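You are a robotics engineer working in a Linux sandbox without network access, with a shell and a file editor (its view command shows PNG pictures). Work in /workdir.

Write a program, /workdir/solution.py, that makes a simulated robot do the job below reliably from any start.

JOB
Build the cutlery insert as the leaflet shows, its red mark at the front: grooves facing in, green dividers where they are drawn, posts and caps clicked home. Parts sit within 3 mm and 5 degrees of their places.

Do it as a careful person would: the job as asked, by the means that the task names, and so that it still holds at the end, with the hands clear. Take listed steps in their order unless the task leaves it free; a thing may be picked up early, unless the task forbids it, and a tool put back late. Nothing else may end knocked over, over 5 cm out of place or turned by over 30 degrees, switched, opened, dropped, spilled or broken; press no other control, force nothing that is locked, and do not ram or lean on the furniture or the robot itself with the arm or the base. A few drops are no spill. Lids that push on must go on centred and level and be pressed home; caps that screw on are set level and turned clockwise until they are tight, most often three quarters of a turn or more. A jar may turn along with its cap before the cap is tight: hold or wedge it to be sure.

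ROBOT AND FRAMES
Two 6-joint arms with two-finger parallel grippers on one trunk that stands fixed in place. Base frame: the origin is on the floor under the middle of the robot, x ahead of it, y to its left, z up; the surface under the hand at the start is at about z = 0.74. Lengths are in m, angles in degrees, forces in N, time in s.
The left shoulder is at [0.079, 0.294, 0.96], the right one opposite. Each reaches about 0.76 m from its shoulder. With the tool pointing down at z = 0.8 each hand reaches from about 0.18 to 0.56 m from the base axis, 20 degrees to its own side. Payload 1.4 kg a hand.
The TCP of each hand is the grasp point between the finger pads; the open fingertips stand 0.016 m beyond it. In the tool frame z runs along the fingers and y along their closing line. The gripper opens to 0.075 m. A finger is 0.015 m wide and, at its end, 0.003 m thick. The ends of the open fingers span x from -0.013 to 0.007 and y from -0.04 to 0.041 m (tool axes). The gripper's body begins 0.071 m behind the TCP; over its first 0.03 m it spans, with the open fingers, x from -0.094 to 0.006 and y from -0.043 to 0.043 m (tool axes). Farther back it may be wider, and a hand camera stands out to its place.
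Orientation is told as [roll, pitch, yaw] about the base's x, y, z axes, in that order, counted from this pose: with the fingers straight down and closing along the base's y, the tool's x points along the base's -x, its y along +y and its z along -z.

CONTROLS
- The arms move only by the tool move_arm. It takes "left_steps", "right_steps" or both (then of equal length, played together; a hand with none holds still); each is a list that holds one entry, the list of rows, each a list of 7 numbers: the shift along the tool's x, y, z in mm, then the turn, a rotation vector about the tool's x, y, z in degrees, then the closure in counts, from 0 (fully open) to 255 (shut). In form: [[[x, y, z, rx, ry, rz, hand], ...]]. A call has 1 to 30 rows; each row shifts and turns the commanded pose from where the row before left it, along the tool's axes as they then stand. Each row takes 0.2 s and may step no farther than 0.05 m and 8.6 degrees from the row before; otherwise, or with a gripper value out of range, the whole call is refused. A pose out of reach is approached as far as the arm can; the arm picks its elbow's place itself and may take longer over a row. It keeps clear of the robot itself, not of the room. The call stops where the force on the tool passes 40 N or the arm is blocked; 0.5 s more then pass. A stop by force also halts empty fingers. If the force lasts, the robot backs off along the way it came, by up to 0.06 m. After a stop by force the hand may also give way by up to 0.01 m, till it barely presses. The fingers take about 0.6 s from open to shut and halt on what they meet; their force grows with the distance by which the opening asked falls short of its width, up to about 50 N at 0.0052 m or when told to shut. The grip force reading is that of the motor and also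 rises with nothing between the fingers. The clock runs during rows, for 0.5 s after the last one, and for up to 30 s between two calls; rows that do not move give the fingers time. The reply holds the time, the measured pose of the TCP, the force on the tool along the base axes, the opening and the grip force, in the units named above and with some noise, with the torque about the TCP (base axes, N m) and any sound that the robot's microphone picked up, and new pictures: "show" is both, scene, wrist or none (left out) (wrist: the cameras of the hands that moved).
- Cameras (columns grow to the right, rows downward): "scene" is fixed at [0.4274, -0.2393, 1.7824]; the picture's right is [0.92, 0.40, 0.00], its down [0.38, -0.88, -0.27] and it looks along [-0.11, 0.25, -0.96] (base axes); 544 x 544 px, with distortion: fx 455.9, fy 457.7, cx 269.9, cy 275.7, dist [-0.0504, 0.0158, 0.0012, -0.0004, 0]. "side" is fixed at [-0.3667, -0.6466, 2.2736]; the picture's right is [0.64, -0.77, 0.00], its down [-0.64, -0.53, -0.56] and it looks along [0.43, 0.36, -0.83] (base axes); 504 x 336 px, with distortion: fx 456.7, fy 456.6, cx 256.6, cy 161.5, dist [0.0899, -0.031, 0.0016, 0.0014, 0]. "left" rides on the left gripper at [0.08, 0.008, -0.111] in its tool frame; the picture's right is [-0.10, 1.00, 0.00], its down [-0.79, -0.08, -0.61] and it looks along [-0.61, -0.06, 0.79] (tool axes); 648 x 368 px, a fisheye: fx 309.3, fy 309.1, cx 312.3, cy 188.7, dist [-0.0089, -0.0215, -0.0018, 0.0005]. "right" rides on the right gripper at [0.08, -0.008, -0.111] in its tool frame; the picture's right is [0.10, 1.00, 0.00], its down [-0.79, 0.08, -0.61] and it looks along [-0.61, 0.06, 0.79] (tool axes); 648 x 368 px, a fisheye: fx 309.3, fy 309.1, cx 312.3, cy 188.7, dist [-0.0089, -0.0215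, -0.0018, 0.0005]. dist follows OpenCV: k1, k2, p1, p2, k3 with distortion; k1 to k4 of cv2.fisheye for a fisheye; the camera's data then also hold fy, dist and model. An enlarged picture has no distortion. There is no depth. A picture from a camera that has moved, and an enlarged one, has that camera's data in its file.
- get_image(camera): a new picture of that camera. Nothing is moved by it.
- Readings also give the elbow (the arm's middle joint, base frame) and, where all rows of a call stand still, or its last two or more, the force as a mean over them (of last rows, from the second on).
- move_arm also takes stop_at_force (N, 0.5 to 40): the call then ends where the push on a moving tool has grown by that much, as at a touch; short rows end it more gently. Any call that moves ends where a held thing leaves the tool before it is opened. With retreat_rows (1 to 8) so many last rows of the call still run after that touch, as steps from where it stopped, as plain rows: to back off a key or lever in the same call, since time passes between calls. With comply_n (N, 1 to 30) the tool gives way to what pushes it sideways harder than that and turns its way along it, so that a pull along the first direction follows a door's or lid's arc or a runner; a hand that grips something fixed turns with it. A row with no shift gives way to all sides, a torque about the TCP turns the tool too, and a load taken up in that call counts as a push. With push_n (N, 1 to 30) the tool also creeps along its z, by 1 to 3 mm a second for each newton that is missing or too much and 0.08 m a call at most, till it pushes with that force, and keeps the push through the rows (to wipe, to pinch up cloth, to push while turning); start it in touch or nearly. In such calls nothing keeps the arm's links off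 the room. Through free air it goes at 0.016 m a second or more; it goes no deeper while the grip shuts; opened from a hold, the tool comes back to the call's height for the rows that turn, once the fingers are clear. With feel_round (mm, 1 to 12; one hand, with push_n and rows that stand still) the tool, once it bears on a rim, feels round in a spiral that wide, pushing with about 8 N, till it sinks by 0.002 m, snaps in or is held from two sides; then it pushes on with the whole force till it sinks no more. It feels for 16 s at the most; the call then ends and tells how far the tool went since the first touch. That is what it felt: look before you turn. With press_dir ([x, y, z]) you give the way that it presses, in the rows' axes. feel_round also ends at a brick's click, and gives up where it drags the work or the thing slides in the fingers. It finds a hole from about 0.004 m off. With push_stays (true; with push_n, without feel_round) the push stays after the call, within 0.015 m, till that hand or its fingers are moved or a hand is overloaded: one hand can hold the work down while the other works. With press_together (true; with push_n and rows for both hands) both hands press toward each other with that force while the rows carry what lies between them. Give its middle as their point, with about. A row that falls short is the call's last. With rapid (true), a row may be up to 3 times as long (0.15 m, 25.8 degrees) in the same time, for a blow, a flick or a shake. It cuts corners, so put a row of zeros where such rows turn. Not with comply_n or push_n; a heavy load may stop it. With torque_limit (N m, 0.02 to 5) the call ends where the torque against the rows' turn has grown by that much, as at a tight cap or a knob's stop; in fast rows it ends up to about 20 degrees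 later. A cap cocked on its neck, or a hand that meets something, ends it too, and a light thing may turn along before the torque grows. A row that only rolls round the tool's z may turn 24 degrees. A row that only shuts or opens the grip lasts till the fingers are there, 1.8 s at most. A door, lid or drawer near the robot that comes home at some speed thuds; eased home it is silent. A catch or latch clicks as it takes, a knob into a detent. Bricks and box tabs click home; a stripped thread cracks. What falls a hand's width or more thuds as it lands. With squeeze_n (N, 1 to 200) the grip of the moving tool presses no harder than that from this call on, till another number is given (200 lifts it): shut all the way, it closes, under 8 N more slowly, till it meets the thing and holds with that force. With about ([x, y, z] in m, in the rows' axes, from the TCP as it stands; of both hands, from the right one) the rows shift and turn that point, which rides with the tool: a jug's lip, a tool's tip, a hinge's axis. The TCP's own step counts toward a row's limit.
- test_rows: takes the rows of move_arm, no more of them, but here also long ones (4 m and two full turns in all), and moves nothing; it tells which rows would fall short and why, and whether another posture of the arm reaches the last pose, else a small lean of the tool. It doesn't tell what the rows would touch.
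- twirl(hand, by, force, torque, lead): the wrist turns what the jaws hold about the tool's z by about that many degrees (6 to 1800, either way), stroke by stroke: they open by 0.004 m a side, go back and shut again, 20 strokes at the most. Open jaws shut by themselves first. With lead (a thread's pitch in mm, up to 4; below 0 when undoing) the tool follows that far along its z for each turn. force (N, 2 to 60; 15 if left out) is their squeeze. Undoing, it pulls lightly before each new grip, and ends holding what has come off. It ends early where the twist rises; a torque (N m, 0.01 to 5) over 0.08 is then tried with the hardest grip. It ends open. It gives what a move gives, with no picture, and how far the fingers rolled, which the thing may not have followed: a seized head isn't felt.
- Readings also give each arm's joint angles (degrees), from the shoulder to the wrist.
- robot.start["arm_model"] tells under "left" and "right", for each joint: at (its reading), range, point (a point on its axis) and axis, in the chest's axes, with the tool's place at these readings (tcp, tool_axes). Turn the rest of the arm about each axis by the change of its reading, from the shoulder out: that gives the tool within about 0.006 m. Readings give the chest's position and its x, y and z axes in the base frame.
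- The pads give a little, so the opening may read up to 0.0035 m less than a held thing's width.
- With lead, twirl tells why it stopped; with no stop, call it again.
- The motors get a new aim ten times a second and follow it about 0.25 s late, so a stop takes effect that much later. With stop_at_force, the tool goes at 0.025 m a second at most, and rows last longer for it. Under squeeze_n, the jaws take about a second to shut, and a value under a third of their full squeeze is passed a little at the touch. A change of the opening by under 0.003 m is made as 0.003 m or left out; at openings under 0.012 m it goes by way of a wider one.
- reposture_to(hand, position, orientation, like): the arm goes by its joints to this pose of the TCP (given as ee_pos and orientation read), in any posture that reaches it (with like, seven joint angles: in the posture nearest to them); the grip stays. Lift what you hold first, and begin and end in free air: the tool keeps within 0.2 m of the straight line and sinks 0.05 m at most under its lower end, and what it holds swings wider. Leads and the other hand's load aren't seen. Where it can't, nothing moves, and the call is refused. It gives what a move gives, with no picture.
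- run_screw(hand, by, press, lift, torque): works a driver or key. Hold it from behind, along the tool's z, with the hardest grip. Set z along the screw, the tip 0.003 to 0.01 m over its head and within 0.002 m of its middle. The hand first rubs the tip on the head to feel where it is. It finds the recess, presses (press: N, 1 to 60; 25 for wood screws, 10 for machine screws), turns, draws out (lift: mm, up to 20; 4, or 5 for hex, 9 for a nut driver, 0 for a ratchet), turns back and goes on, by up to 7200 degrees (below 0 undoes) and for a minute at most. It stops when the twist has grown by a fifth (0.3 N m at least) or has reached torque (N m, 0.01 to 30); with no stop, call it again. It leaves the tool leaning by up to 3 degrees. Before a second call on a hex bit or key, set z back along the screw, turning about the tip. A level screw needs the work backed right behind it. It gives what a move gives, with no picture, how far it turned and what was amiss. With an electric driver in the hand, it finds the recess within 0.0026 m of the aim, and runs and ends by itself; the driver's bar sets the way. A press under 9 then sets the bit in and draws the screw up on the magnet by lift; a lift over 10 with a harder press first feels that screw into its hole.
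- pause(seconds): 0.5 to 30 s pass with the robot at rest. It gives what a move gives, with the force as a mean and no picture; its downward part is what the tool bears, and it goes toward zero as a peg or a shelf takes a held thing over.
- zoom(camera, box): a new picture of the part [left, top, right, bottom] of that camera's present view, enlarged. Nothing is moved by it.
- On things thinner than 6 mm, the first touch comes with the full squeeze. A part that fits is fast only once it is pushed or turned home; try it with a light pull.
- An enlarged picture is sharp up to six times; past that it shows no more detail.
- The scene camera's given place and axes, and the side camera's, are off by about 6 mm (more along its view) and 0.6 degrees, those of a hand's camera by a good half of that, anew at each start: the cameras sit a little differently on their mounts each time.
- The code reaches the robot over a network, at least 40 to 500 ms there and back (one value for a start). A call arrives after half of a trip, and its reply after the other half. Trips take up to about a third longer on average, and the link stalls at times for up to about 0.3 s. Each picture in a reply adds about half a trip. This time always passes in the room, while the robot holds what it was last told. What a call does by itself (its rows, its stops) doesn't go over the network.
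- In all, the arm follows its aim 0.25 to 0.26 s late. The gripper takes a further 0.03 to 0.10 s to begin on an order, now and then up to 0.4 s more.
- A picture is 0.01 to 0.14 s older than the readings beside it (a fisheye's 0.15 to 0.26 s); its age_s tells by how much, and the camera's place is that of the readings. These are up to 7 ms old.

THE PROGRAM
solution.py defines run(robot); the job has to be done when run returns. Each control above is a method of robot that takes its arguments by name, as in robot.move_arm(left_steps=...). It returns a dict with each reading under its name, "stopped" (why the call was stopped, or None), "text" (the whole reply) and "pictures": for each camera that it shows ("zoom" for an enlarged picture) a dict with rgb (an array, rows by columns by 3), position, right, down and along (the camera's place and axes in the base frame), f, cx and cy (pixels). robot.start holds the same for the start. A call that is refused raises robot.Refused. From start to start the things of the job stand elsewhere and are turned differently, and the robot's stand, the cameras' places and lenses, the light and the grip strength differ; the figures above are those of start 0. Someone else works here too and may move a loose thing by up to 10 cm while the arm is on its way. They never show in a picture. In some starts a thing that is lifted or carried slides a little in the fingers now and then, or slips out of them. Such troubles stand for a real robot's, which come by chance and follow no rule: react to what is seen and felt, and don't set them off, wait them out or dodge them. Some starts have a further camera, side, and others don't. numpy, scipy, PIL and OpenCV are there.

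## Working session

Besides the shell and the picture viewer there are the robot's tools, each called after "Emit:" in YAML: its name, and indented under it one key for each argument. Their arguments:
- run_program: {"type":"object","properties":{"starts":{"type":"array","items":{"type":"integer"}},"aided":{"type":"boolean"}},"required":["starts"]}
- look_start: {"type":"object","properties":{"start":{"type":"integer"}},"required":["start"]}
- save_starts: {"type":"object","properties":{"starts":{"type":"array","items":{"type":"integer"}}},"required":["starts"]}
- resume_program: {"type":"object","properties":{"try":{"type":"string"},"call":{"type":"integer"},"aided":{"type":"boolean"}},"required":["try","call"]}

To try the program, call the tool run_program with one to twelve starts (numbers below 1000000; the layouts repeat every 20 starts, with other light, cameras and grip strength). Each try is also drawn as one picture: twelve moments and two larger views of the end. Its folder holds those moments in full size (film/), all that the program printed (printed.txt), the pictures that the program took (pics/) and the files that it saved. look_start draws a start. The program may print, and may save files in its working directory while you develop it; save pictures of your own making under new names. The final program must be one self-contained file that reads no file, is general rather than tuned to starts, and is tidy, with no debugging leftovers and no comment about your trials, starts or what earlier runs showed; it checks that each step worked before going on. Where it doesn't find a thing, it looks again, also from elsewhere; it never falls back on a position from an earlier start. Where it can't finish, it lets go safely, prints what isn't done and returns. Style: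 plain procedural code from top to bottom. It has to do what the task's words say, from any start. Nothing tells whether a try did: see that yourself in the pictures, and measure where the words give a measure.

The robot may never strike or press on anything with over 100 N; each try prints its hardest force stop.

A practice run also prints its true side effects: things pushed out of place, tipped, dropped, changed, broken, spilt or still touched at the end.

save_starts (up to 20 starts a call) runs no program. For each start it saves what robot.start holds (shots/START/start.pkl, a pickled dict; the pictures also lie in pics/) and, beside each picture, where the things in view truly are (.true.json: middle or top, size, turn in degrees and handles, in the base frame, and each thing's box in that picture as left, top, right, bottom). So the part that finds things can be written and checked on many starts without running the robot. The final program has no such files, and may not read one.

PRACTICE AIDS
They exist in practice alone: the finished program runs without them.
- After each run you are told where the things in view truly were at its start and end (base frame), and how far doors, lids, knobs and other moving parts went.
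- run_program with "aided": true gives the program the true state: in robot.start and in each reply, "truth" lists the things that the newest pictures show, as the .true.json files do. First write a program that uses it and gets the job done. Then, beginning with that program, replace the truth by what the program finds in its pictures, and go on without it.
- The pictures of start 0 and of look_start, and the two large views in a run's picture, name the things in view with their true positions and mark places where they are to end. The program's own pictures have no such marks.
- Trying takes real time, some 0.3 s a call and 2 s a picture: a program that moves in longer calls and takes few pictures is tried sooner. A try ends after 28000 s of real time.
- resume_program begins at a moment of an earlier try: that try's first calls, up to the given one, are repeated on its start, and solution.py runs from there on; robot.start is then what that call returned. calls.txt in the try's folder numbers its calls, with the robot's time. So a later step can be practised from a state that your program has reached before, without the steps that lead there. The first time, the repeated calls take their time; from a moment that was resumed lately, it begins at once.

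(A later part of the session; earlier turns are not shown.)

```bash
cd /workdir; cat src/10*.py src/20*.py src/30*.py
```

```text
"""Builds the cutlery insert.

Everything is reckoned in the kit's frame: its origin lies under the middle of the base plate, on the
board, with x away from the red mark and z up. Lengths are in metres, joint angles in degrees.
"""
from contextlib import suppress
from functools import lru_cache
from itertools import product
from types import SimpleNamespace

import cv2
import numpy as np
from numpy.linalg import inv, norm
from scipy.spatial.transform import Rotation

MM = 0.001
DEG = np.pi / 180
world = SimpleNamespace(snaps=0)


class Trouble(Exception):
    """A step that could not be done."""


# ---------------------------------------------------------------- frames

def turn(axis, degrees):
    """Rotation matrices about the x, y or z axis."""
    return Rotation.from_rotvec(np.multiply.outer(degrees, np.eye(3)['xyz'.index(axis)]) * DEG).as_matrix()


def pose(position=(0, 0, 0), rotation=np.eye(3)):
    position, rotation = np.asarray(position, float), np.asarray(rotation)
    frame = np.zeros(np.broadcast_shapes(position.shape[:-1], rotation.shape[:-2]) + (4, 4))
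    frame[..., :3, :3], frame[..., :3, 3], frame[..., 3, 3] = rotation, position, 1
    return frame


def twist(six):
    return pose(six[..., :3], Rotation.from_rotvec(six[..., 3:]).as_matrix())


def untwist(frame):
    return np.r_[frame[:3, 3], Rotation.from_matrix(frame[:3, :3]).as_rotvec()]


def offset(goal, now):
    """Shift and turn from one frame to another, along the kit's axes."""
    return np.r_[goal[:3, 3] - now[:3, 3], Rotation.from_matrix(goal[:3, :3] @ now[:3, :3].T).as_rotvec()]


def apply(frame, points):
    return np.asarray(points) @ frame[:3, :3].T + frame[:3, 3]


def carried(doubt, frame):
    """The doubt of a twist about a frame, as that of a twist about the origin."""
    rotation = frame[:3, :3]
    adjoint = np.block([[rotation, np.cross(frame[:3, 3], rotation.T).T], [np.zeros((3, 3)), rotation]])
    return adjoint @ doubt @ adjoint.T


def raised(frame, height):
    return pose((0, 0, height)) @ frame


def spread(x, y, z, roll, pitch, yaw):
    """Six sizes given in millimetres and degrees."""
    return np.array([x * MM, y * MM, z * MM, roll * DEG, pitch * DEG, yaw * DEG])


# ---------------------------------------------------------------- shapes (drawn in millimetres)

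def rectangle(x0, x1, y0, y1):
    (x0, x1), (y0, y1) = sorted((x0, x1)), sorted((y0, y1))
    return np.array([[x0, y0], [x1, y0], [x1, y1], [x0, y1]], float)


def square(half):
    return rectangle(-half, half, -half, half)


def circle(radius):
    angles = np.arange(20) * np.pi / 10
    return radius * 1.008 * np.c_[np.cos(angles), np.sin(angles)]


def level(outline, z):
    return np.c_[outline, np.full(len(outline), z)] * MM


def rim(outline, z):
    """The edges round an outline at one height."""
    return np.stack([level(outline, z), np.roll(level(outline, z), -1, 0)], 1)


def uprights(outline, z0, z1):
    return np.stack([level(outline, z0), level(outline, z1)], 1)


def solid(outline, z0, z1, upper=None):
    """The six outward planes of a block between two rectangles."""
    low, high = level(outline, z0), level(outline if upper is None else upper, z1)
    sides = np.cross(np.roll(low, -1, 0) - low, high - low)
    normals = np.r_[sides / norm(sides, axis=1, keepdims=True), [[0, 0, -1], [0, 0, 1]]]
    return np.c_[normals, -(normals * np.r_[low, low[:1], high[:1]]).sum(1)]


def dots(edges, spacing):
    """Points along edges."""
    return np.concatenate([np.linspace(a, b, int(norm(b - a) / spacing) + 2) for a, b in edges])


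def shape(edges, solids, outline, z0, z1):
    """What is seen of a part (edges), what it hides (solids) and the room that it takes (hull, dots)."""
    frame = np.concatenate([rim(outline, z0), rim(outline, z1), uprights(outline, z0, z1)])
    return SimpleNamespace(edges=np.concatenate(edges), solids=np.array(solids), hull=solid(outline, z0, z1),
                           dots=dots(frame, 10 * MM), half=outline.max(0) * MM, top=z1 * MM)


def slab(length, thickness, bevel, grooves=(), groove_width=0, groove_depth=0, faces=()):
    """A wall or divider, 50 high, that runs along x; its origin is the middle of its lower edge."""
    def outline(inset):
        x, y, gap = length / 2 - inset, thickness / 2 - inset, groove_width / 2 + inset
        floor = thickness / 2 - groove_depth
        points = []
        for s in (-1, 1):
            points.append([s * x, s * y])
            for at in sorted(grooves if s in faces else (), reverse=s > 0):
                points += [[at + s * gap, s * y], [at + s * gap, s * floor],
                           [at - s * gap, s * floor], [at - s * gap, s * y]]
            points.append([-s * x, s * y])
        return np.array(points)

    x, y = length / 2, thickness / 2
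    cuts = [-x] + [at + s * groove_width / 2 for at in grooves for s in (-1, 1)] + [x]
    solids = [solid(rectangle(-x, x, -y + groove_depth * (-1 in faces), y - groove_depth * (1 in faces)), 2.2, 47.8)]
    for a, b in zip(cuts[::2], cuts[1::2]):
        solids += [solid(rectangle(a, b, -y, y), 2.2, 47.8),
                   solid(rectangle(a + bevel, b - bevel, bevel - y, y - bevel), 0, 50)]
    edges = [rim(outline(bevel), 50), rim(outline(0), 47.8), uprights(outline(0), 2.2, 47.8), rim(outline(bevel), 0)]
    return shape(edges, solids, rectangle(-x, x, -y, y), 0, 50)


def post():
    """A corner post; its origin is the middle of the shoulder above its peg."""
    edges = [rim(square(7.2), 50), rim(square(3.7), -9), uprights(square(5), -6.8, 0)]
    solids = [solid(square(7.2), 0, 50), solid(square(3.2), 50, 57), solid(square(5), -6.8, 0), solid(square(3.7), -9, 0)]
    for sx, sy in product((-1, 1), repeat=2):
        column = rectangle(5.3 * sx, 13 * sx, 5.3 * sy, 13 * sy)
        tip = rectangle(6.25 * sx, 12.05 * sx, 6.25 * sy, 12.05 * sy)
        edges += [rim(tip, 50), rim(column, 47.8), uprights(column, 0, 47.8), rim(column, 0)]
        solids += [solid(column, 0, 47.8), solid(tip, 0, 50)]
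    return shape(edges, solids, square(13), -9, 57)


def cap():
    solids = [solid(rectangle(-x, x, -y, y), 0, 12) for x, y in ((13.5, 3.6), (12.1, 7), (9.9, 9.9), (7, 12.1), (3.6, 13.5))]
    return shape([rim(circle(14), 0), rim(circle(14), 12)], solids, square(14), 0, 12)


def plate():
    outline = rectangle(-122, 122, -152, 152)
    holes = [rim(square(5.3) + (108 * sx, 138 * sy), 10) for sx, sy in product((-1, 1), repeat=2)]
    return shape([rim(outline, 10)] + holes, [solid(outline, 0, 10)], outline, 0, 10)


def finger(side, opening):
    """Cross-sections of a finger in the tool's frame, from its root to its tip."""
    inner = side * opening / 2
    return [(rectangle(x, 7, inner, inner + side * thickness), z)
            for x, thickness, z in ((-98, 32, -70), (-98, 30, -56), (-57, 24, -42), (-29, 10, -10), (-9, 3, 16))]


def hand_blocks(opening):
    """The fingers, the gripper's body, the wrist and the camera, each as two cross-sections."""
    blocks = [pair for side in (-1, 1) for pair in zip(finger(side, opening), finger(side, opening)[1:])]
    for outline, z0, z1 in ((rectangle(-96, 8, -44, 44), -101, -70), (rectangle(-80, -8, -36, 36), -200, -101),
                            (rectangle(-10, 80, -14, 14), -132, -116), (rectangle(72, 104, -24, 24), -138, -106)):
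        blocks.append(((outline, z0), (outline, z1)))
    return blocks


SHAPES = {
    'plate': plate(),
    'post': post(),
    'cap': cap(),
    'long wall': slab(261, 10, 0.95, (-69, 0, 69), 10.6, 4, (1,)),
    'short wall': slab(201, 10, 0.95, (-52, 0, 52), 6.6, 3, (1,)),
    'pale divider': slab(213, 10, 0.95, (-52, 0, 52), 6.6, 3, (-1, 1)),
    'green divider': slab(64, 6, 0.6),
}
CLICKING = ('post', 'cap')
LINK_SOLIDS = {1: solid(rectangle(-45, 45, -55, 55), -45, 310), 2: solid(rectangle(-45, 290, -50, 50), -45, 105),
               3: solid(rectangle(-50, 50, -50, 50), -110, 45)}


def spot(x, y, z=0, yaw=0):
    return pose(np.array([x, y, z]) * MM, turn('z', yaw))


RACKS = {
    'post': [spot(-105 + 62 * i, 192, 10) for i in range(4)],
    'long wall': [spot(30, 321), spot(30, 362)],
    'short wall': [spot(0, 239), spot(0, 280)],
    'pale divider': [spot(0, y) for y in (-280, -321, -362)],
    'green divider': [spot(-110 + 45 * i, -212, 0, 90) for i in range(5)],
}


LEAFLET = pose((0.222, 0, 0), turn('y', -60))
SURROUNDINGS = [solid(rectangle(-900, 900, -900, 900), -200, -12), solid(rectangle(-140, 193, -375, 375), -12, 0),
                solid(rectangle(-20, 300, -215, 215), -200, 0) @ inv(LEAFLET),
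                solid(rectangle(-130, 112, 178, 375), 0, 14), solid(rectangle(112, 172, 305, 375), 0, 14),
                solid(rectangle(-125, 85, -255, -172), 0, 14), solid(rectangle(-118, 118, -375, -265), 0, 14)]
ROBOT_STAND = solid(rectangle(-300, 180, -470, 470), 0, 850)


def new_part(kind, place):
    slack = {'plate': np.zeros(6), 'post': spread(0.8, 0.8, 0.4, 0.7, 0.7, 1),
             'cap': spread(2, 2, 0.4, 0.3, 0.3, 0.3)}.get(kind, spread(0.8, 0.8, 0.4, 0.7, 0.2, 0.3))
    return SimpleNamespace(kind=kind, shape=SHAPES[kind], pose=place, slack=slack, clicked=False, done=False)


# ---------------------------------------------------------------- the arms' geometry

SIDE = {'left': 1, 'right': -1}
DOWN = np.diag([-1., 1, -1])
UPPER_ARM, FOREARM, WRIST, TOOL = 0.264, (0.245, 0.06), 0.074, (0.044, 0, 0.1663)
LIMITS = np.array([[-148, -88, 2, -88, 2, -118], [173, 118, 175, 88, 178, 118]])
STIFFNESS = np.array([80, 80, 80, 10, 10, 10]) * DEG
FRICTION = np.array([0.25, 0.95, 0.6, 0.55, 0.55, 0.5])
SCATTER = spread(0.5, 0.5, 0.5, 0.12, 0.12, 0.12)


def links(hand, q):
    """The frames of the six links and of the tool, in the robot's frame."""
    s = SIDE[hand]
    frame, frames = np.eye(4), []
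    for shift, axis, angle in (((0.06, 0.3 * s, 0.96), 'z', -s * q[0]), ((0.02, 0, 0), 'y', q[1]),
                               ((0, 0, UPPER_ARM), 'y', q[2] - 90), ((FOREARM[0], 0, FOREARM[1]), 'y', q[3] - 90),
                               ((0, 0, -WRIST), 'x', s * (q[4] - 90)), ((0, 0, 0), 'z', s * q[5])):
        frame = frame @ pose(shift, turn(axis, angle))
        frames.append(frame)
    return np.array(frames + [frame @ pose(DOWN @ TOOL, DOWN)])


def jacobian(hand, frames, point):
    """Shift and turn of a point of the tool for a degree of each joint."""
    s = SIDE[hand]
    axes = frames[range(6), :3, [2, 1, 1, 1, 0, 2]] * np.array([-s, 1, 1, 1, s, s])[:, None]
    return np.c_[np.cross(axes, point - frames[:6, :3, 3]), axes].T * DEG


def solve_joints(hand, tools):
    """Joint angles for tool frames in the robot's frame; the elbow is straight where they are out of reach."""
    s = SIDE[hand]
    x, y, z = np.moveaxis(tools[..., :3, :3], -1, 0)
    wrist = tools[..., :3, 3] - tools[..., :3, :3] @ TOOL - (0.06, 0.3 * s, 0.96)
    heading = np.arctan2(wrist[..., 1], wrist[..., 0])
    ahead = np.stack([np.cos(heading), np.sin(heading), 0 * heading], -1)
    lean = np.arctan2((z * ahead).sum(-1), -z[..., 2])
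    q5 = 90 + s * np.arcsin(np.clip(np.cross(ahead, z)[..., 2], -1, 1)) / DEG
    axis5 = ahead * np.cos(lean)[..., None] + np.multiply.outer(np.sin(lean), (0, 0, 1))
    q6 = s * np.arctan2(-(y * axis5).sum(-1), -(x * axis5).sum(-1)) / DEG
    out = (wrist * ahead).sum(-1) - 0.02 - WRIST * np.sin(lean)
    up = wrist[..., 2] + WRIST * np.cos(lean)
    a, b = UPPER_ARM, norm(FOREARM)
    bend = np.arccos(np.clip((out ** 2 + up ** 2 - a * a - b * b) / (2 * a * b), -1, 1))
    q2 = (np.arctan2(out, up) - np.arctan2(b * np.sin(bend), a + b * np.cos(bend))) / DEG
    q3 = (bend + np.arctan2(FOREARM[1], FOREARM[0])) / DEG
    return np.stack([-s * heading / DEG, q2, q3, 180 - lean / DEG - q2 - q3, q5, q6], -1)


def joint_room(q):
    """Degrees left to the nearest joint limit or to a nearly straight elbow."""
    return np.minimum(np.minimum(q - LIMITS[0], LIMITS[1] - q).min(-1), q[..., 2] - 28)


def read_tool(reply, hand):
    rotation = Rotation.from_euler('xyz', reply[hand + '_orientation'], degrees=True).as_matrix()
    return pose(reply[hand + '_ee_pos'], rotation @ DOWN)


def read_joints(reply, hand):
    """The rounded joint readings, made finer with those of the tool and the elbow."""
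    q = np.delete(reply[hand + '_joint angles'], 2).astype(float)
    frames = links(hand, q)
    weight = 1 / spread(0.1, 0.1, 0.1, 0.045, 0.045, 0.045)
    slopes = np.r_[jacobian(hand, frames, frames[6, :3, 3]) * weight[:, None],
                   jacobian(hand, frames, frames[2, :3, 3])[:3] * [1, 1, 0, 0, 0, 0] / (0.2 * MM), np.eye(6) / 0.035]
    misses = np.r_[offset(read_tool(reply, hand), frames[6]) * weight,
                   (reply[hand + '_elbow'] - frames[2, :3, 3]) / (0.2 * MM), np.zeros(6)]
    return q + np.linalg.lstsq(slopes, misses, rcond=None)[0]


# ---------------------------------------------------------------- where a hand truly is
# A Kalman filter learns each arm's errors from its camera's views of the kit.

BASE, ZEROS, SAG, PLAY, MOUNT, LOCAL = slice(0, 6), slice(6, 12), slice(12, 18), slice(18, 24), slice(24, 30), slice(30, 36)
LOCAL_SPREAD = spread(0.7, 0.7, 0.7, 0.15, 0.15, 0.15)
ERROR_SPREAD = np.r_[spread(12, 12, 8, 0.4, 0.4, 1), [1.5, 1.5, 1.5, 2, 2, 2], [0, 0.15, 0.15, 0.7, 1.5, 0],
                     [0.06, 0, 0, 0.15, 0.15, 0.15], spread(0.7, 0.7, 0.7, 0.4, 0.4, 0.4), LOCAL_SPREAD]
FIRST_PLAY = 0.12


def new_arm(hand, start):
    tool = read_tool(start, hand)
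    errors = np.zeros(36)
    errors[PLAY][0] = FIRST_PLAY
    return SimpleNamespace(hand=hand, q=read_joints(start, hand), aim=tool, slack=np.zeros(6),
                           lead=np.array([-FRICTION, FRICTION]), closure=0, opening=start[hand + '_grip_width'],
                           mount=inv(tool) @ camera_frame(start['pictures'][hand]), errors=errors,
                           doubt=np.diag(ERROR_SPREAD ** 2), part=None, held=None, held_doubt=None)


def weight_torques(hand, q):
    """Rough torques of the arm's own weight on its joints."""
    frames = links(hand, q)
    at = frames[:, :3, 3]
    masses = ((1.2, 2, (at[1] + at[2]) / 2), (1.0, 3, (at[2] + at[3]) / 2), (0.45, 4, at[4]),
              (0.9, 6, apply(frames[6], (-0.044, 0, -0.11))))
    return sum(-9.81 * mass * jacobian(hand, frames, point)[2] / DEG * (np.arange(6) < joints)
               for mass, joints, point in masses)


def joint_errors(arm, q, errors, torques):
    resting = np.where(abs(torques) > 0.1, np.sign(torques), arm.slack)
    return errors[ZEROS] + errors[SAG] * torques + errors[PLAY] * resting


def true_tool(arm, q=None, errors=None, torques=None):
    """The tool's frame in the kit's frame."""
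    q = arm.q if q is None else q
    errors = arm.errors if errors is None else errors
    torques = weight_torques(arm.hand, q) if torques is None else torques
    tool = links(arm.hand, q + joint_errors(arm, q, errors, torques))[6]
    return twist(errors[BASE]) @ world.base @ tool @ twist(errors[LOCAL])


def true_camera(arm, errors=None, torques=None):
    errors = arm.errors if errors is None else errors
    return true_tool(arm, None, errors, torques) @ twist(errors[MOUNT]) @ arm.mount


def camera_slopes(arm):
    """How the camera's frame depends on each error."""
    torques = weight_torques(arm.hand, arm.q)
    back = inv(true_camera(arm, None, torques))
    return np.array([untwist(back @ true_camera(arm, arm.errors + step, torques)) for step in np.eye(36) * 1e-5]).T / 1e-5


def learn_camera(arm, seen, doubt):
    """Takes in where the camera was seen to be."""
    before = arm.errors
    for _ in range(2):
        slopes = camera_slopes(arm)
        gain = arm.doubt @ slopes.T @ inv(slopes @ arm.doubt @ slopes.T + doubt)
        arm.errors = before + gain @ (untwist(inv(true_camera(arm)) @ seen) + slopes @ (arm.errors - before))
    arm.doubt = arm.doubt - gain @ slopes @ arm.doubt
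    arm.doubt = (arm.doubt + arm.doubt.T) / 2


def joints_for(arm, tools):
    """The joint readings at which the tool is truly at these frames."""
    tools = inv(twist(arm.errors[BASE]) @ world.base) @ tools @ inv(twist(arm.errors[LOCAL]))
    q = solve_joints(arm.hand, tools)
    near = q if q.ndim == 1 else arm.q
    return q - joint_errors(arm, near, arm.errors, weight_torques(arm.hand, near - arm.errors[ZEROS]))


def shoulder(arm):
    return apply(twist(arm.errors[BASE]) @ world.base, (0.06, 0.3 * SIDE[arm.hand], 0.96))


def take_readings(reply):
    world.reply = reply
    world.snaps += any(sound in reply['text'] for sound in ('snap', 'click'))
    for arm in world.arms.values():
        q = read_joints(reply, arm.hand)
        arm.slack = np.clip(arm.slack - (q - arm.q) / FIRST_PLAY * (abs(q - arm.q) > 0.03), -1, 1)
        kept = np.ones(36)
        kept[LOCAL] = np.exp(-norm(q - arm.q) / 25)
        arm.errors = arm.errors * kept
        arm.doubt = arm.doubt * np.outer(kept, kept) + np.diag((1 - kept ** 2) * ERROR_SPREAD ** 2)
        arm.q, arm.opening = q, reply[arm.hand + '_grip_width']
        if arm.part:
            arm.part.pose = true_tool(arm) @ arm.held
```

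```bash
cd /workdir; cat src/40*.py src/50*.py src/60*.py
```

```text
# ---------------------------------------------------------------- fitting the parts' edges to pictures

def camera_frame(picture):
    return pose(picture['position'], np.c_[picture['right'], picture['down'], picture['along']])


def to_pixels(picture, points):
    """Where points of the camera's frame appear."""
    flat = points[..., :2] / np.maximum(points[..., 2:], 0.01)
    if picture.get('model') == 'fisheye':
        size = norm(flat, axis=-1, keepdims=True) + 1e-9
        flat = flat * np.arctan(size) / size
    return flat * picture['f'] + (picture['cx'], picture['cy'])


def enlarge(camera, frame, points, least=60):
    """A new, enlarged picture of the part of a camera's view that holds these points."""
    whole = world.cameras[camera]
    size = np.array(whole['rgb'].shape[1::-1])
    pixels = np.clip(to_pixels(whole, apply(inv(frame), points)), 0, size)
    half = np.maximum(np.ptp(pixels, axis=0) / 2 + 4, least / 2)
    middle = np.clip((pixels.min(0) + pixels.max(0)) / 2, np.minimum(half, size / 2), np.maximum(size - half, size / 2))
    box = np.r_[np.maximum(middle - half, 0), np.minimum(middle + half, size)]
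    picture = world.robot.zoom(camera=camera, box=[int(v) for v in box])['pictures']['zoom']
    light = np.log(picture['rgb'].astype(np.float32) + 14)
    red, green, blue = np.moveaxis(light, 2, 0)
    tone = np.dstack([light.mean(2), 1.2 * (red - blue), 1.5 * (green - (red + blue) / 2)])
    return SimpleNamespace(picture=picture, frame=frame, tone=cv2.GaussianBlur(tone, (0, 0), 0.7), maps={},
                           size=np.array(tone.shape[1::-1]), robot=robot_solids())


def robot_solids():
    solids = []
    for arm in world.arms.values():
        tool = true_tool(arm)
        frames = tool @ inv(links(arm.hand, arm.q)[6]) @ links(arm.hand, arm.q)
        solids += [planes @ inv(frames[link]) for link, planes in LINK_SOLIDS.items()]
        for (low, z0), (high, z1) in hand_blocks(arm.opening / MM + 2):
            solids.append((solid(low, z0, z1, high) - (0, 0, 0, 1.4 * MM)) @ inv(tool))
    return np.array(solids)


def hidden(eye, points, solids):
    """Which points a solid hides from the eye."""
    result = np.zeros(len(points), bool)
    for planes in solids:
        start = planes[:, :3] @ eye + planes[:, 3] + 0.4 * MM
        if start.max() < 8 * MM:
            continue  # the camera's own housing
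        end = planes[:, :3] @ points.T + planes[:, 3:] + 0.4 * MM
        some = np.flatnonzero((end[start > 0] < 0).all(0) & ~result)
        start, end = start[:, None], end[:, some]
        crossing = start / np.where(start == end, 1e-9, start - end)
        result[some] = np.where(start > 0, crossing, 0).max(0) < np.where(end > 0, crossing, 1).min(0)
    return result


def visible_edges(view, parts, shift):
    """Short pieces of the parts' edges that the view should show once they are shifted, and whose they are."""
    to_camera = inv(view.frame) @ shift
    edges = np.concatenate([apply(part.pose, part.shape.edges) for part in parts])
    depth = np.maximum(apply(to_camera, edges)[..., 2].mean(1), 0.06)
    counts = np.clip(np.round(norm(edges[:, 1] - edges[:, 0], axis=1) * view.picture['f'] / depth / 14), 1, 60).astype(int)
    edge = np.repeat(np.arange(len(edges)), counts)
    rank = np.arange(len(edge)) - np.repeat(np.cumsum(counts) - counts, counts)
    share = np.c_[rank + 0.1, rank + 0.9] / counts[edge, None]
    pieces = edges[edge, :1] + share[..., None] * (edges[edge, 1:] - edges[edge, :1])
    seen = apply(to_camera, pieces)
    pixels = to_pixels(view.picture, seen)
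    shown = ((seen[..., 2] > 0.03).all(1) & ((pixels > 4) & (pixels < view.size - 5)).all((1, 2))
             & (norm(pixels[:, 1] - pixels[:, 0], axis=1) > 2.5))
    solids = np.concatenate([part.shape.solids @ inv(part.pose) for part in world.parts] + [view.robot])
    shown[shown] = ~hidden(inv(to_camera)[:3, 3], pieces[shown].reshape(-1, 3), solids).reshape(-1, 2).any(1)
    return pieces[shown], np.repeat(np.arange(len(parts)), [len(part.shape.edges) for part in parts])[edge[shown]]


def edge_geometry(view, pieces, pivot):
    """The pieces' ends and normals in the picture, and how a twist about the pivot moves them across."""
    seen = apply(inv(view.frame), pieces)
    ends = to_pixels(view.picture, seen)
    along = ends[:, 1] - ends[:, 0]
    normals = along[:, ::-1] * (1, -1) / norm(along, axis=1, keepdims=True)
    middle, pivot = seen.mean(1), inv(view.frame) @ pivot
    slope = np.c_[normals, -(normals * middle[:, :2]).sum(1) / middle[:, 2]] * view.picture['f'] / middle[:, 2:]
    return ends, normals, np.c_[slope @ pivot[:3, :3], np.cross(middle - pivot[:3, 3], slope) @ pivot[:3, :3]]


def edge_nearness(view, blur):
    """For twelve directions, how near each pixel is to an edge of that direction."""
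    if not view.maps:
        tone = cv2.GaussianBlur(view.tone, (0, 0), 0.8)
        gx, gy = cv2.Sobel(tone, cv2.CV_32F, 1, 0) / 4, cv2.Sobel(tone, cv2.CV_32F, 0, 1) / 4
        xx, yy, xy = (gx * gx).sum(2), (gy * gy).sum(2), (gx * gy).sum(2)
        angle, size = np.arctan2(2 * xy, xx - yy) / 2, np.sqrt(xx + yy) * 1000
        found = cv2.Canny((size * np.cos(angle)).astype(np.int16), (size * np.sin(angle)).astype(np.int16),
                          35, 70, L2gradient=True) > 0
        view.maps[0] = np.array([cv2.distanceTransform(
            (~found | (abs(np.sin(angle - way * np.pi / 12)) > 0.27)).astype(np.uint8), cv2.DIST_L2, 3) for way in range(12)])
    if blur not in view.maps:
        near = np.array([m - 0.7 * cv2.blur(m, (61, 61)) for m in np.exp(-0.5 * (view.maps[0] / blur) ** 2)])
        near[:, [0, -1]] = near[:, :, [0, -1]] = 0
        view.maps[blur] = near
    return view.maps[blur]


def search(views, parts, pivot, doubt, count=2000):
    """Coarse-to-fine search for the twist about the pivot that puts the parts on the views' edges."""
    random = np.random.default_rng(0)
    samples, slopes = [], []
    for view in views:
        pieces = random.permutation(visible_edges(view, parts, np.eye(4))[0])[:300 // len(views)]
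        _, normals, slope = edge_geometry(view, pieces, pivot)
        ways = np.round(np.arctan2(normals[:, 1], normals[:, 0]) / np.pi * 12).astype(np.int32) % 12
        samples.append((view, apply(inv(pivot), pieces.mean(1)).T.astype(np.float32), ways))
        slopes.append(slope)
    slopes = np.concatenate(slopes)
    if len(slopes) < 12:
        return np.zeros(6), 0
    stiffness, prior = slopes.T @ slopes / len(slopes), inv(doubt)

    def score(twists, blur):
        total = 0
        for view, points, ways in samples:
            frames = (inv(view.frame) @ pivot @ twist(twists)).astype(np.float32)
            seen = frames[:, :3, :3] @ points + frames[:, :3, 3:]
            scale = view.picture['f'] / np.maximum(seen[:, 2], 0.01)
            columns = np.clip(seen[:, 0] * scale + (view.picture['cx'] + 0.5), 0, view.size[0] - 1).astype(np.int32)
            rows = np.clip(seen[:, 1] * scale + (view.picture['cy'] + 0.5), 0, view.size[1] - 1).astype(np.int32)
            total = total + edge_nearness(view, blur)[ways, rows, columns].sum(1)
        return total / len(slopes) - 0.002 * (twists @ prior * twists).sum(1)

    twists = random.multivariate_normal(np.zeros(6), doubt * 1.5, count * 3)
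    twists[0] = 0
    reach = np.sqrt(np.trace(stiffness @ doubt))
    for blur in [b for b in (20, 12, 8, 8, 5, 5, 3, 3, 2, 2) if b <= max(reach / 1.5, 3)]:
        twists = twists[np.argsort(-score(twists, blur))[:600]]
        best = []
        while len(twists) and len(best) < 20:
            best.append(twists[0])
            apart = twists - twists[0]
            twists = twists[(apart @ stiffness * apart).sum(1) > (blur / 2) ** 2]
        steps = random.multivariate_normal(np.zeros(6), inv(stiffness * 7.4 / blur ** 2 + prior * 3), (count // len(best), len(best)))
        twists = np.r_[best, (steps + best).reshape(-1, 6)]
    scores = score(twists, 2)
    return twists[scores.argmax()], scores.max()


def edge_peaks(view, ends, normals):
    """Offsets and strengths of the edges that the picture shows across each piece."""
    steps = np.arange(-9, 9.01, 0.5)
    grid = (ends[:, None, :1] + np.linspace(0, 1, 7)[:, None, None] * (ends[:, None, 1:] - ends[:, None, :1])
            + steps[:, None] * normals[:, None, None]).reshape(len(ends), -1, 2).astype(np.float32)
    tones = cv2.remap(view.tone, grid[..., 0], grid[..., 1], cv2.INTER_LINEAR, borderMode=cv2.BORDER_REPLICATE)
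    tones = tones.reshape(len(ends), 7, -1, 3).mean(1)
    change = norm(tones[:, 4:] - tones[:, :-4], axis=2)
    a, b, c = change[:, :-2], change[:, 1:-1], change[:, 2:]
    peak = (b > a) & (b >= c) & (b > 0.025)
    return peak * (steps[3:-3] + 0.25 * (a - c) / np.minimum(a - 2 * b + c, -1e-9)), peak * b / (b + 0.08)


def align(views, parts, pivot, doubt):
    """Fits the parts to the views as one body in which each has its slack. Gives their shift, its doubt and a score."""
    six, score = search(views, parts, pivot, doubt)
    shift, found = pivot @ twist(six) @ inv(pivot), []
    for view in views:
        pieces, owners = visible_edges(view, parts, shift)
        if len(pieces):
            ends, normals, slopes = edge_geometry(view, apply(shift, pieces), pivot)
            found.append((owners, slopes, *edge_peaks(view, ends, normals)))
    if not score or not found:
        return np.eye(4), doubt, 0
    owners, slopes, offsets, strengths = (np.concatenate(column) for column in zip(*found))
    belongs = owners == np.arange(len(parts))[:, None]
    slack = np.array([carried(np.diag(part.slack ** 2), inv(pivot) @ part.pose) for part in parts]) * (len(parts) > 1)
    prior, step, own = inv(doubt), np.zeros(6), np.zeros((len(parts), 6))
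    for width in np.repeat((2.5, 1.5, 1.0, 0.7), 6):
        expected = (slopes * (step + own)[owners]).sum(1, keepdims=True)
        weights = strengths * np.exp(-0.5 * ((offsets - expected) / width) ** 2)
        weights /= weights.sum(1, keepdims=True) + 0.15
        hold = (belongs * weights.sum(1))[:, None] * slopes.T @ slopes
        pull = ((belongs * (weights * offsets).sum(1)) @ slopes)[..., None]
        soft = inv(np.eye(6) + hold @ slack)
        stiffness = (soft @ hold).sum(0) + prior
        step = np.linalg.solve(stiffness, (soft @ pull).sum(0)[:, 0] - prior @ six)
        own = (slack @ soft @ (pull - hold @ step[:, None]))[..., 0]
    return pivot @ twist(step) @ twist(six) @ inv(pivot), inv(stiffness), score


# ---------------------------------------------------------------- moving

def other(arm):
    return world.arms['left' if arm.hand == 'right' else 'right']


def rows_needed(step):
    return int(max(norm(step[:3]) / 0.048, norm(step[3:]) / (8.3 * DEG))) + 1


def send(arm, aims, rest=0):
    """Commands the arm through these joint angles, then lets it rest for some rows."""
    rows = []
    for q in aims:
        goal = links(arm.hand, np.clip(q, LIMITS[0] + (1, 1, 19, 1, 1, 1), LIMITS[1] - 1))[6]
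        for left in range(rows_needed(untwist(inv(arm.aim) @ goal)), 0, -1):
            step = untwist(inv(arm.aim) @ goal) / left
            if norm(step[:3]) < 0.2 * MM:
                step[2] -= 0.4 * MM  # the robot leaves out rows that hardly move
            arm.aim = arm.aim @ twist(step)
            rows.append([*(step[:3] / MM).tolist(), *(step[3:] / DEG).tolist(), arm.closure])
    rows += [[0, 0, 0, 0, 0, 0, arm.closure]] * rest
    for first in range(0, len(rows), 30):
        reply = world.robot.move_arm(**{arm.hand + '_steps': [rows[first:first + 30]]})
        take_readings(reply)
        if reply['stopped'] or 'out of reach' in reply['text']:
            rest_here(arm)
            raise Trouble(f"the {arm.hand} arm was stopped: {reply['stopped'] or 'out of reach'}")


def rest_here(arm):
    """Makes the pose that the arm has got to its command."""
    reply, hand = world.reply, arm.hand
    arm.aim = read_tool(reply, hand)
    with suppress(world.robot.Refused):
        take_readings(world.robot.reposture_to(hand=hand, position=list(reply[hand + '_ee_pos']), like=list(
            reply[hand + '_joint angles']), orientation=list(reply[hand + '_orientation'])))


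def follow(arm, path, free=True):
    """Moves through these joint readings, leading each joint by as much as its friction holds it back."""
    ways, aims, last = np.zeros(6), [], arm.q
    for q in path:
        ways = np.where(abs(q - last) > 0.01, np.sign(q - last), ways)
        aims.append(q + arm.lead.mean(0) + ways * (arm.lead[1] - arm.lead[0]) / 2)
        last = q
    send(arm, aims)
    if free:
        arm.lead += 0.35 * (last - arm.q) * np.array([ways < 0, ways > 0])
        usual = np.array([-FRICTION, FRICTION])
        arm.lead = np.clip(arm.lead, usual - 1.3 * FRICTION, usual + 1.3 * FRICTION)


def glide(arm, goal, stride=0.012, free=True):
    """Moves the tool along a straight line."""
    now = true_tool(arm)
    step = untwist(inv(now) @ goal)
    count = int(max(norm(step[:3]) / stride, norm(step[3:]) / (4 * DEG))) + 1
    follow(arm, [joints_for(arm, now @ twist(step * (i + 1) / count)) for i in range(count)], free)


def point_slopes(arm, point):
    """Shift and turn of a point of the tool along the kit's axes, for a degree of each joint."""
    frames = links(arm.hand, arm.q)
    into_kit = true_tool(arm)[:3, :3] @ frames[6, :3, :3].T
    return np.kron(np.eye(2), into_kit) @ jacobian(arm.hand, frames, apply(frames[6], point))


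def nudge(arm, point, error, weights):
    """One small correction, made with those joints that promise the least scatter."""
    slopes, error = weights @ point_slopes(arm, point), weights @ error
    noise = np.c_[inv(point_slopes(arm, np.zeros(3))) * SCATTER, np.diag([0.15, 0.1, 0.1, 0.1, 0.06, 0.06])]
    options = []
    for used in list(product((0, 1), repeat=6))[1:]:
        some = slopes * used
        change = np.linalg.solve(some.T @ some + 0.5 * np.eye(6), some.T @ error)
        options.append((((some @ change - error) ** 4).sum() + 0.25 * norm(some @ noise) ** 2, change))
    follow(arm, [arm.q + min(options, key=lambda option: option[0])[1]])


def steer(arm, goal, held, weights, tries=12):
    """Brings a frame that rides on the tool to its goal, until no weighted error is over one."""
    for attempt in range(tries):
        error = offset(goal, true_tool(arm) @ held)
        keep('steer', e=weights @ error, lead=arm.lead[1] - arm.lead[0])
        if abs(weights @ error).max() < 1 + 0.05 * attempt:
            break
        nudge(arm, held[:3, 3], error, weights)
    return attempt == 0


def set_fingers(arm, opening):
    """Opens the fingers to so many millimetres, or shuts them with 0."""
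    arm.closure = int(np.clip(round(255 * (1 - opening / 75)), 0, 255))
    send(arm, [], rest=3)


@lru_cache
def hand_dots(opening):
    """Points along the edges of a hand whose fingers are so many millimetres apart."""
    edges = [edge for (low, z0), (high, z1) in hand_blocks(opening)
             for edge in (*rim(low, z0), *rim(high, z1), *np.stack([level(low, z0), level(high, z1)], 1))]
    return np.unique(dots(edges, 12 * MM).round(4), axis=0)


def clearance(tools, points, leave_out, hulls=()):
    """For each tool frame, the least distance from points of the tool to anything else."""
    hulls = [*hulls, *SURROUNDINGS, ROBOT_STAND @ inv(world.base)]
    hulls += [part.shape.hull @ inv(part.pose) for part in world.parts if part is not leave_out]
    points = (points @ tools[:, :3, :3].transpose(0, 2, 1) + tools[:, None, :3, 3]).transpose(0, 2, 1)
    return np.min([(planes[:, :3] @ points + planes[:, 3:]).max(1).min(1) for planes in hulls], axis=0)


def drawn_in(arm, q, height):
    """Joint readings with the tool this much higher, and nearer to the shoulder if the reach needs it."""
    tool = true_tool(arm, q)
    inward = shoulder(arm) - tool[:3, 3]
    inward = inward * (1, 1, 0) / norm(inward[:2])
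    options = joints_for(arm, pose(np.outer(np.r_[0:0.1:0.01, 0:-0.12:-0.01], inward)) @ raised(tool, height))
    return options[np.argmax(joint_room(options) > 2)] if height else q


def joint_path(arm, corners):
    """Rows from corner to corner in joint space, easing in and out."""
    path = []
    for a, b in zip(corners, corners[1:]):
        length = norm(links(arm.hand, a)[6, :3, 3] - links(arm.hand, b)[6, :3, 3])
        count = int(max(length / 0.025, abs(b - a).max() / 4.5) + 1.9)
        path += [a + (b - a) * (1 - np.cos(np.pi * (i + 1) / count)) / 2 for i in range(count) if abs(b - a).max() > 0]
    return path


def travel(arm, goal):
    """Moves through free air to these joint readings, going higher where something is in the way."""
    points = hand_dots(round(arm.opening / MM))
    if arm.part:
        points = np.r_[points, apply(arm.held, arm.part.shape.dots)]
    other_hand = solid(rectangle(-100, 105, -70, 70), -200, 16) @ inv(true_tool(other(arm)))
    options = []
    for rise, fall in sorted(product((0, 0.03, 0.06, 0.1), repeat=2), key=sum):
        path = joint_path(arm, [arm.q, drawn_in(arm, arm.q, rise), drawn_in(arm, goal, fall), goal])
        tools = np.array([true_tool(arm, q) for q in [arm.q] + path])
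        room = clearance(tools, points, arm.part, [other_hand])
        wanted = [room[end] - 0.002 + 0.15 * norm(tools[:, :3, 3] - tools[end, :3, 3], axis=1) for end in (0, -1)]
        options.append(((np.minimum(np.minimum(*wanted), 0.02) - room).max(), path))
        if options[-1][0] <= 0:
            break
    lacking, path = min(options, key=lambda option: option[0])
    if lacking > 0: note('travel', arm.hand, 'lacking', round(lacking / MM))
    if lacking > 0.012:
        raise Trouble(f'the {arm.hand} arm finds no free way')
    follow(arm, path)


# ---------------------------------------------------------------- looking

OUT_OF_VIEW = np.array([-60., 0, 95, 70, 90, 0])
GOOD_FIT = 0.25


def box_corners(frame, x, y, z):
    return apply(frame, np.array(list(product(x, y, z))))


def standing_parts():
    return [part for part in world.parts if all(part is not arm.part for arm in world.arms.values())]


def find_kit():
    """Finds the kit in the scene camera's picture; this ties the kit's frame to the robot's."""
    given = camera_frame(world.cameras['scene'])
    best = (0, None)
    for x, y in product((0.46, 0.36, 0.56), (0, 0.12, -0.12)):
        world.base = inv(pose((x, y, 0.752)))
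        view = enlarge('scene', world.base @ given, box_corners(np.eye(4), (-0.24, 0.24), (-0.42, 0.42), (0,)))
        for doubt in (spread(55, 45, 10, 0.4, 0.4, 3), spread(8, 8, 12, 0.5, 0.5, 1)):
            shift, _, score = align([view], world.parts, np.eye(4), np.diag(doubt ** 2))
            view.frame = inv(shift) @ view.frame
        best = max(best, (score, view.frame), key=lambda option: option[0])
        if score > 0.35:
            break
    if best[0] < GOOD_FIT:
        raise Trouble('the kit is not to be seen')
    world.scene = best[1]
    kit, eye = given @ inv(world.scene), given[:3, 3]
    origin = eye + (kit[:3, 3] - eye) * (0.752 - eye[2]) / (kit[2, 3] - eye[2])
    world.base = inv(pose(origin, turn('z', np.arctan2(kit[1, 0], kit[0, 0]) / DEG)))


def look(arm, points=None):
    """A picture from a hand's camera, fitted to the kit; the fit also tells where that hand truly is."""
    for widen in (2, 5):
        frame = true_camera(arm)
        if points is None:
            points = apply(frame, [(-0.6, -0.53, 1), (0.6, 0.17, 1)])
        view = enlarge(arm.hand, frame, points)
        arm.doubt[LOCAL, LOCAL] += np.diag(spread(0.2, 0.2, 0.2, 0.05, 0.05, 0.05) ** 2)
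        slopes = camera_slopes(arm)
        shift, doubt, score = align([view], standing_parts(), frame, slopes @ arm.doubt @ slopes.T * widen)
        if score > GOOD_FIT:
            learn_camera(arm, inv(shift) @ frame, doubt + np.diag(spread(0.05, 0.05, 0.05, 0.015, 0.015, 0.015) ** 2))
            break
    view.frame, view.fitted, view.robot = true_camera(arm), score > GOOD_FIT, robot_solids()
    if arm.part:
        arm.part.pose = true_tool(arm) @ arm.held
    return view


def tool_frame(position, yaw=0, tilt=0):
    """A tool frame with the fingers down, turned about the vertical and tilted about their closing line."""
    return pose(position, turn('z', yaw) @ turn('y', -np.asarray(tilt)) @ DOWN)


def watch_post(arm):
    """Joint readings at which the hand is out of the other's way and its camera sees the plate from the side."""
    s = SIDE[arm.hand]
    x, height, tilt = (v.ravel() for v in np.meshgrid((-0.12, -0.08, -0.04, 0), (0.26, 0.23, 0.2), (42, 38)))
    q = joints_for(arm, tool_frame(np.c_[x, 0 * x + 0.3 * s, height], -s * np.arctan2(0.3, -x) / DEG, tilt))
    return q[np.argmax(np.minimum(joint_room(q), 5))]


PLATE_ROOM = box_corners(np.eye(4), (-0.14, 0.14), (-0.17, 0.17), (0, 0.11))


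def watch(arm):
    if norm(arm.q - watch_post(arm)) > 12:
        travel(arm, watch_post(arm))
    return look(arm, PLATE_ROOM)


def measure_fingertips(arm):
    """Corrects the camera's place on the hand from a picture of the open fingertips over the white plate."""
    travel(arm, joints_for(arm, tool_frame((-0.04, 0.02 * SIDE[arm.hand], 0.07), -25 * SIDE[arm.hand], 5)))
    tips = np.array([[5.5, side * (arm.opening / MM / 2 + 1.2), 15.5] for side in (-1, 1)]) * MM
    view = enlarge(arm.hand, arm.mount, box_corners(np.eye(4), (-0.03, 0.025), (-0.055, 0.055), (0, 0.02)))
    light, rays = view.tone[..., 0], []
    for tip in apply(inv(arm.mount), tips):
        (column, row), reach = to_pixels(view.picture, tip), int(11 * MM * view.picture['f'] / tip[2])
        left, top = max(int(column) - reach, 0), max(int(row) - reach, 0)
        window = light[top:top + 3 * reach, left:left + 2 * reach]
        rows, columns = np.nonzero(window < (np.percentile(window[-reach:], 10) + np.percentile(window[:4], 10)) / 2)
        apex = rows < rows.min() + reach / 9
        rays.append([(left + columns[apex].mean() - view.picture['cx']) / view.picture['f'],
                     (top + rows[apex].mean() - view.picture['cy']) / view.picture['f'], 1])
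    rays = np.array(rays) @ arm.mount[:3, :3].T
    rays /= norm(rays[:, [0, 2]], axis=1, keepdims=True)
    middle = rays.mean(0) * (tips[1, 1] - tips[0, 1]) / (rays[1, 1] - rays[0, 1])
    correction = tips.mean(0) - middle - arm.mount[:3, 3]
    note('tips', arm.hand, correction / MM, world.robot.z)
    if norm(correction) < 15 * MM:
        arm.mount = pose(correction) @ arm.mount
        arm.errors[MOUNT][:3] = 0
        arm.doubt[MOUNT, :] = arm.doubt[:, MOUNT] = 0
        arm.doubt[MOUNT, MOUNT] = np.diag(spread(0.5, 0.5, 0.5, 0.4, 0.4, 0.4) ** 2)
        arm.doubt[LOCAL, LOCAL] += np.diag(spread(3, 3, 3, 0.3, 0.3, 0.3) ** 2)


def start_up(robot):
    world.robot, world.reply, world.cameras = robot, robot.start, robot.start['pictures']
    world.arms = {hand: new_arm(hand, robot.start) for hand in SIDE}
    world.parts = [new_part('plate', np.eye(4))] + [new_part(kind, place) for kind in RACKS for place in RACKS[kind]]
    for arm in world.arms.values():
        follow(arm, joint_path(arm, [arm.q, OUT_OF_VIEW]))
    find_kit()
```

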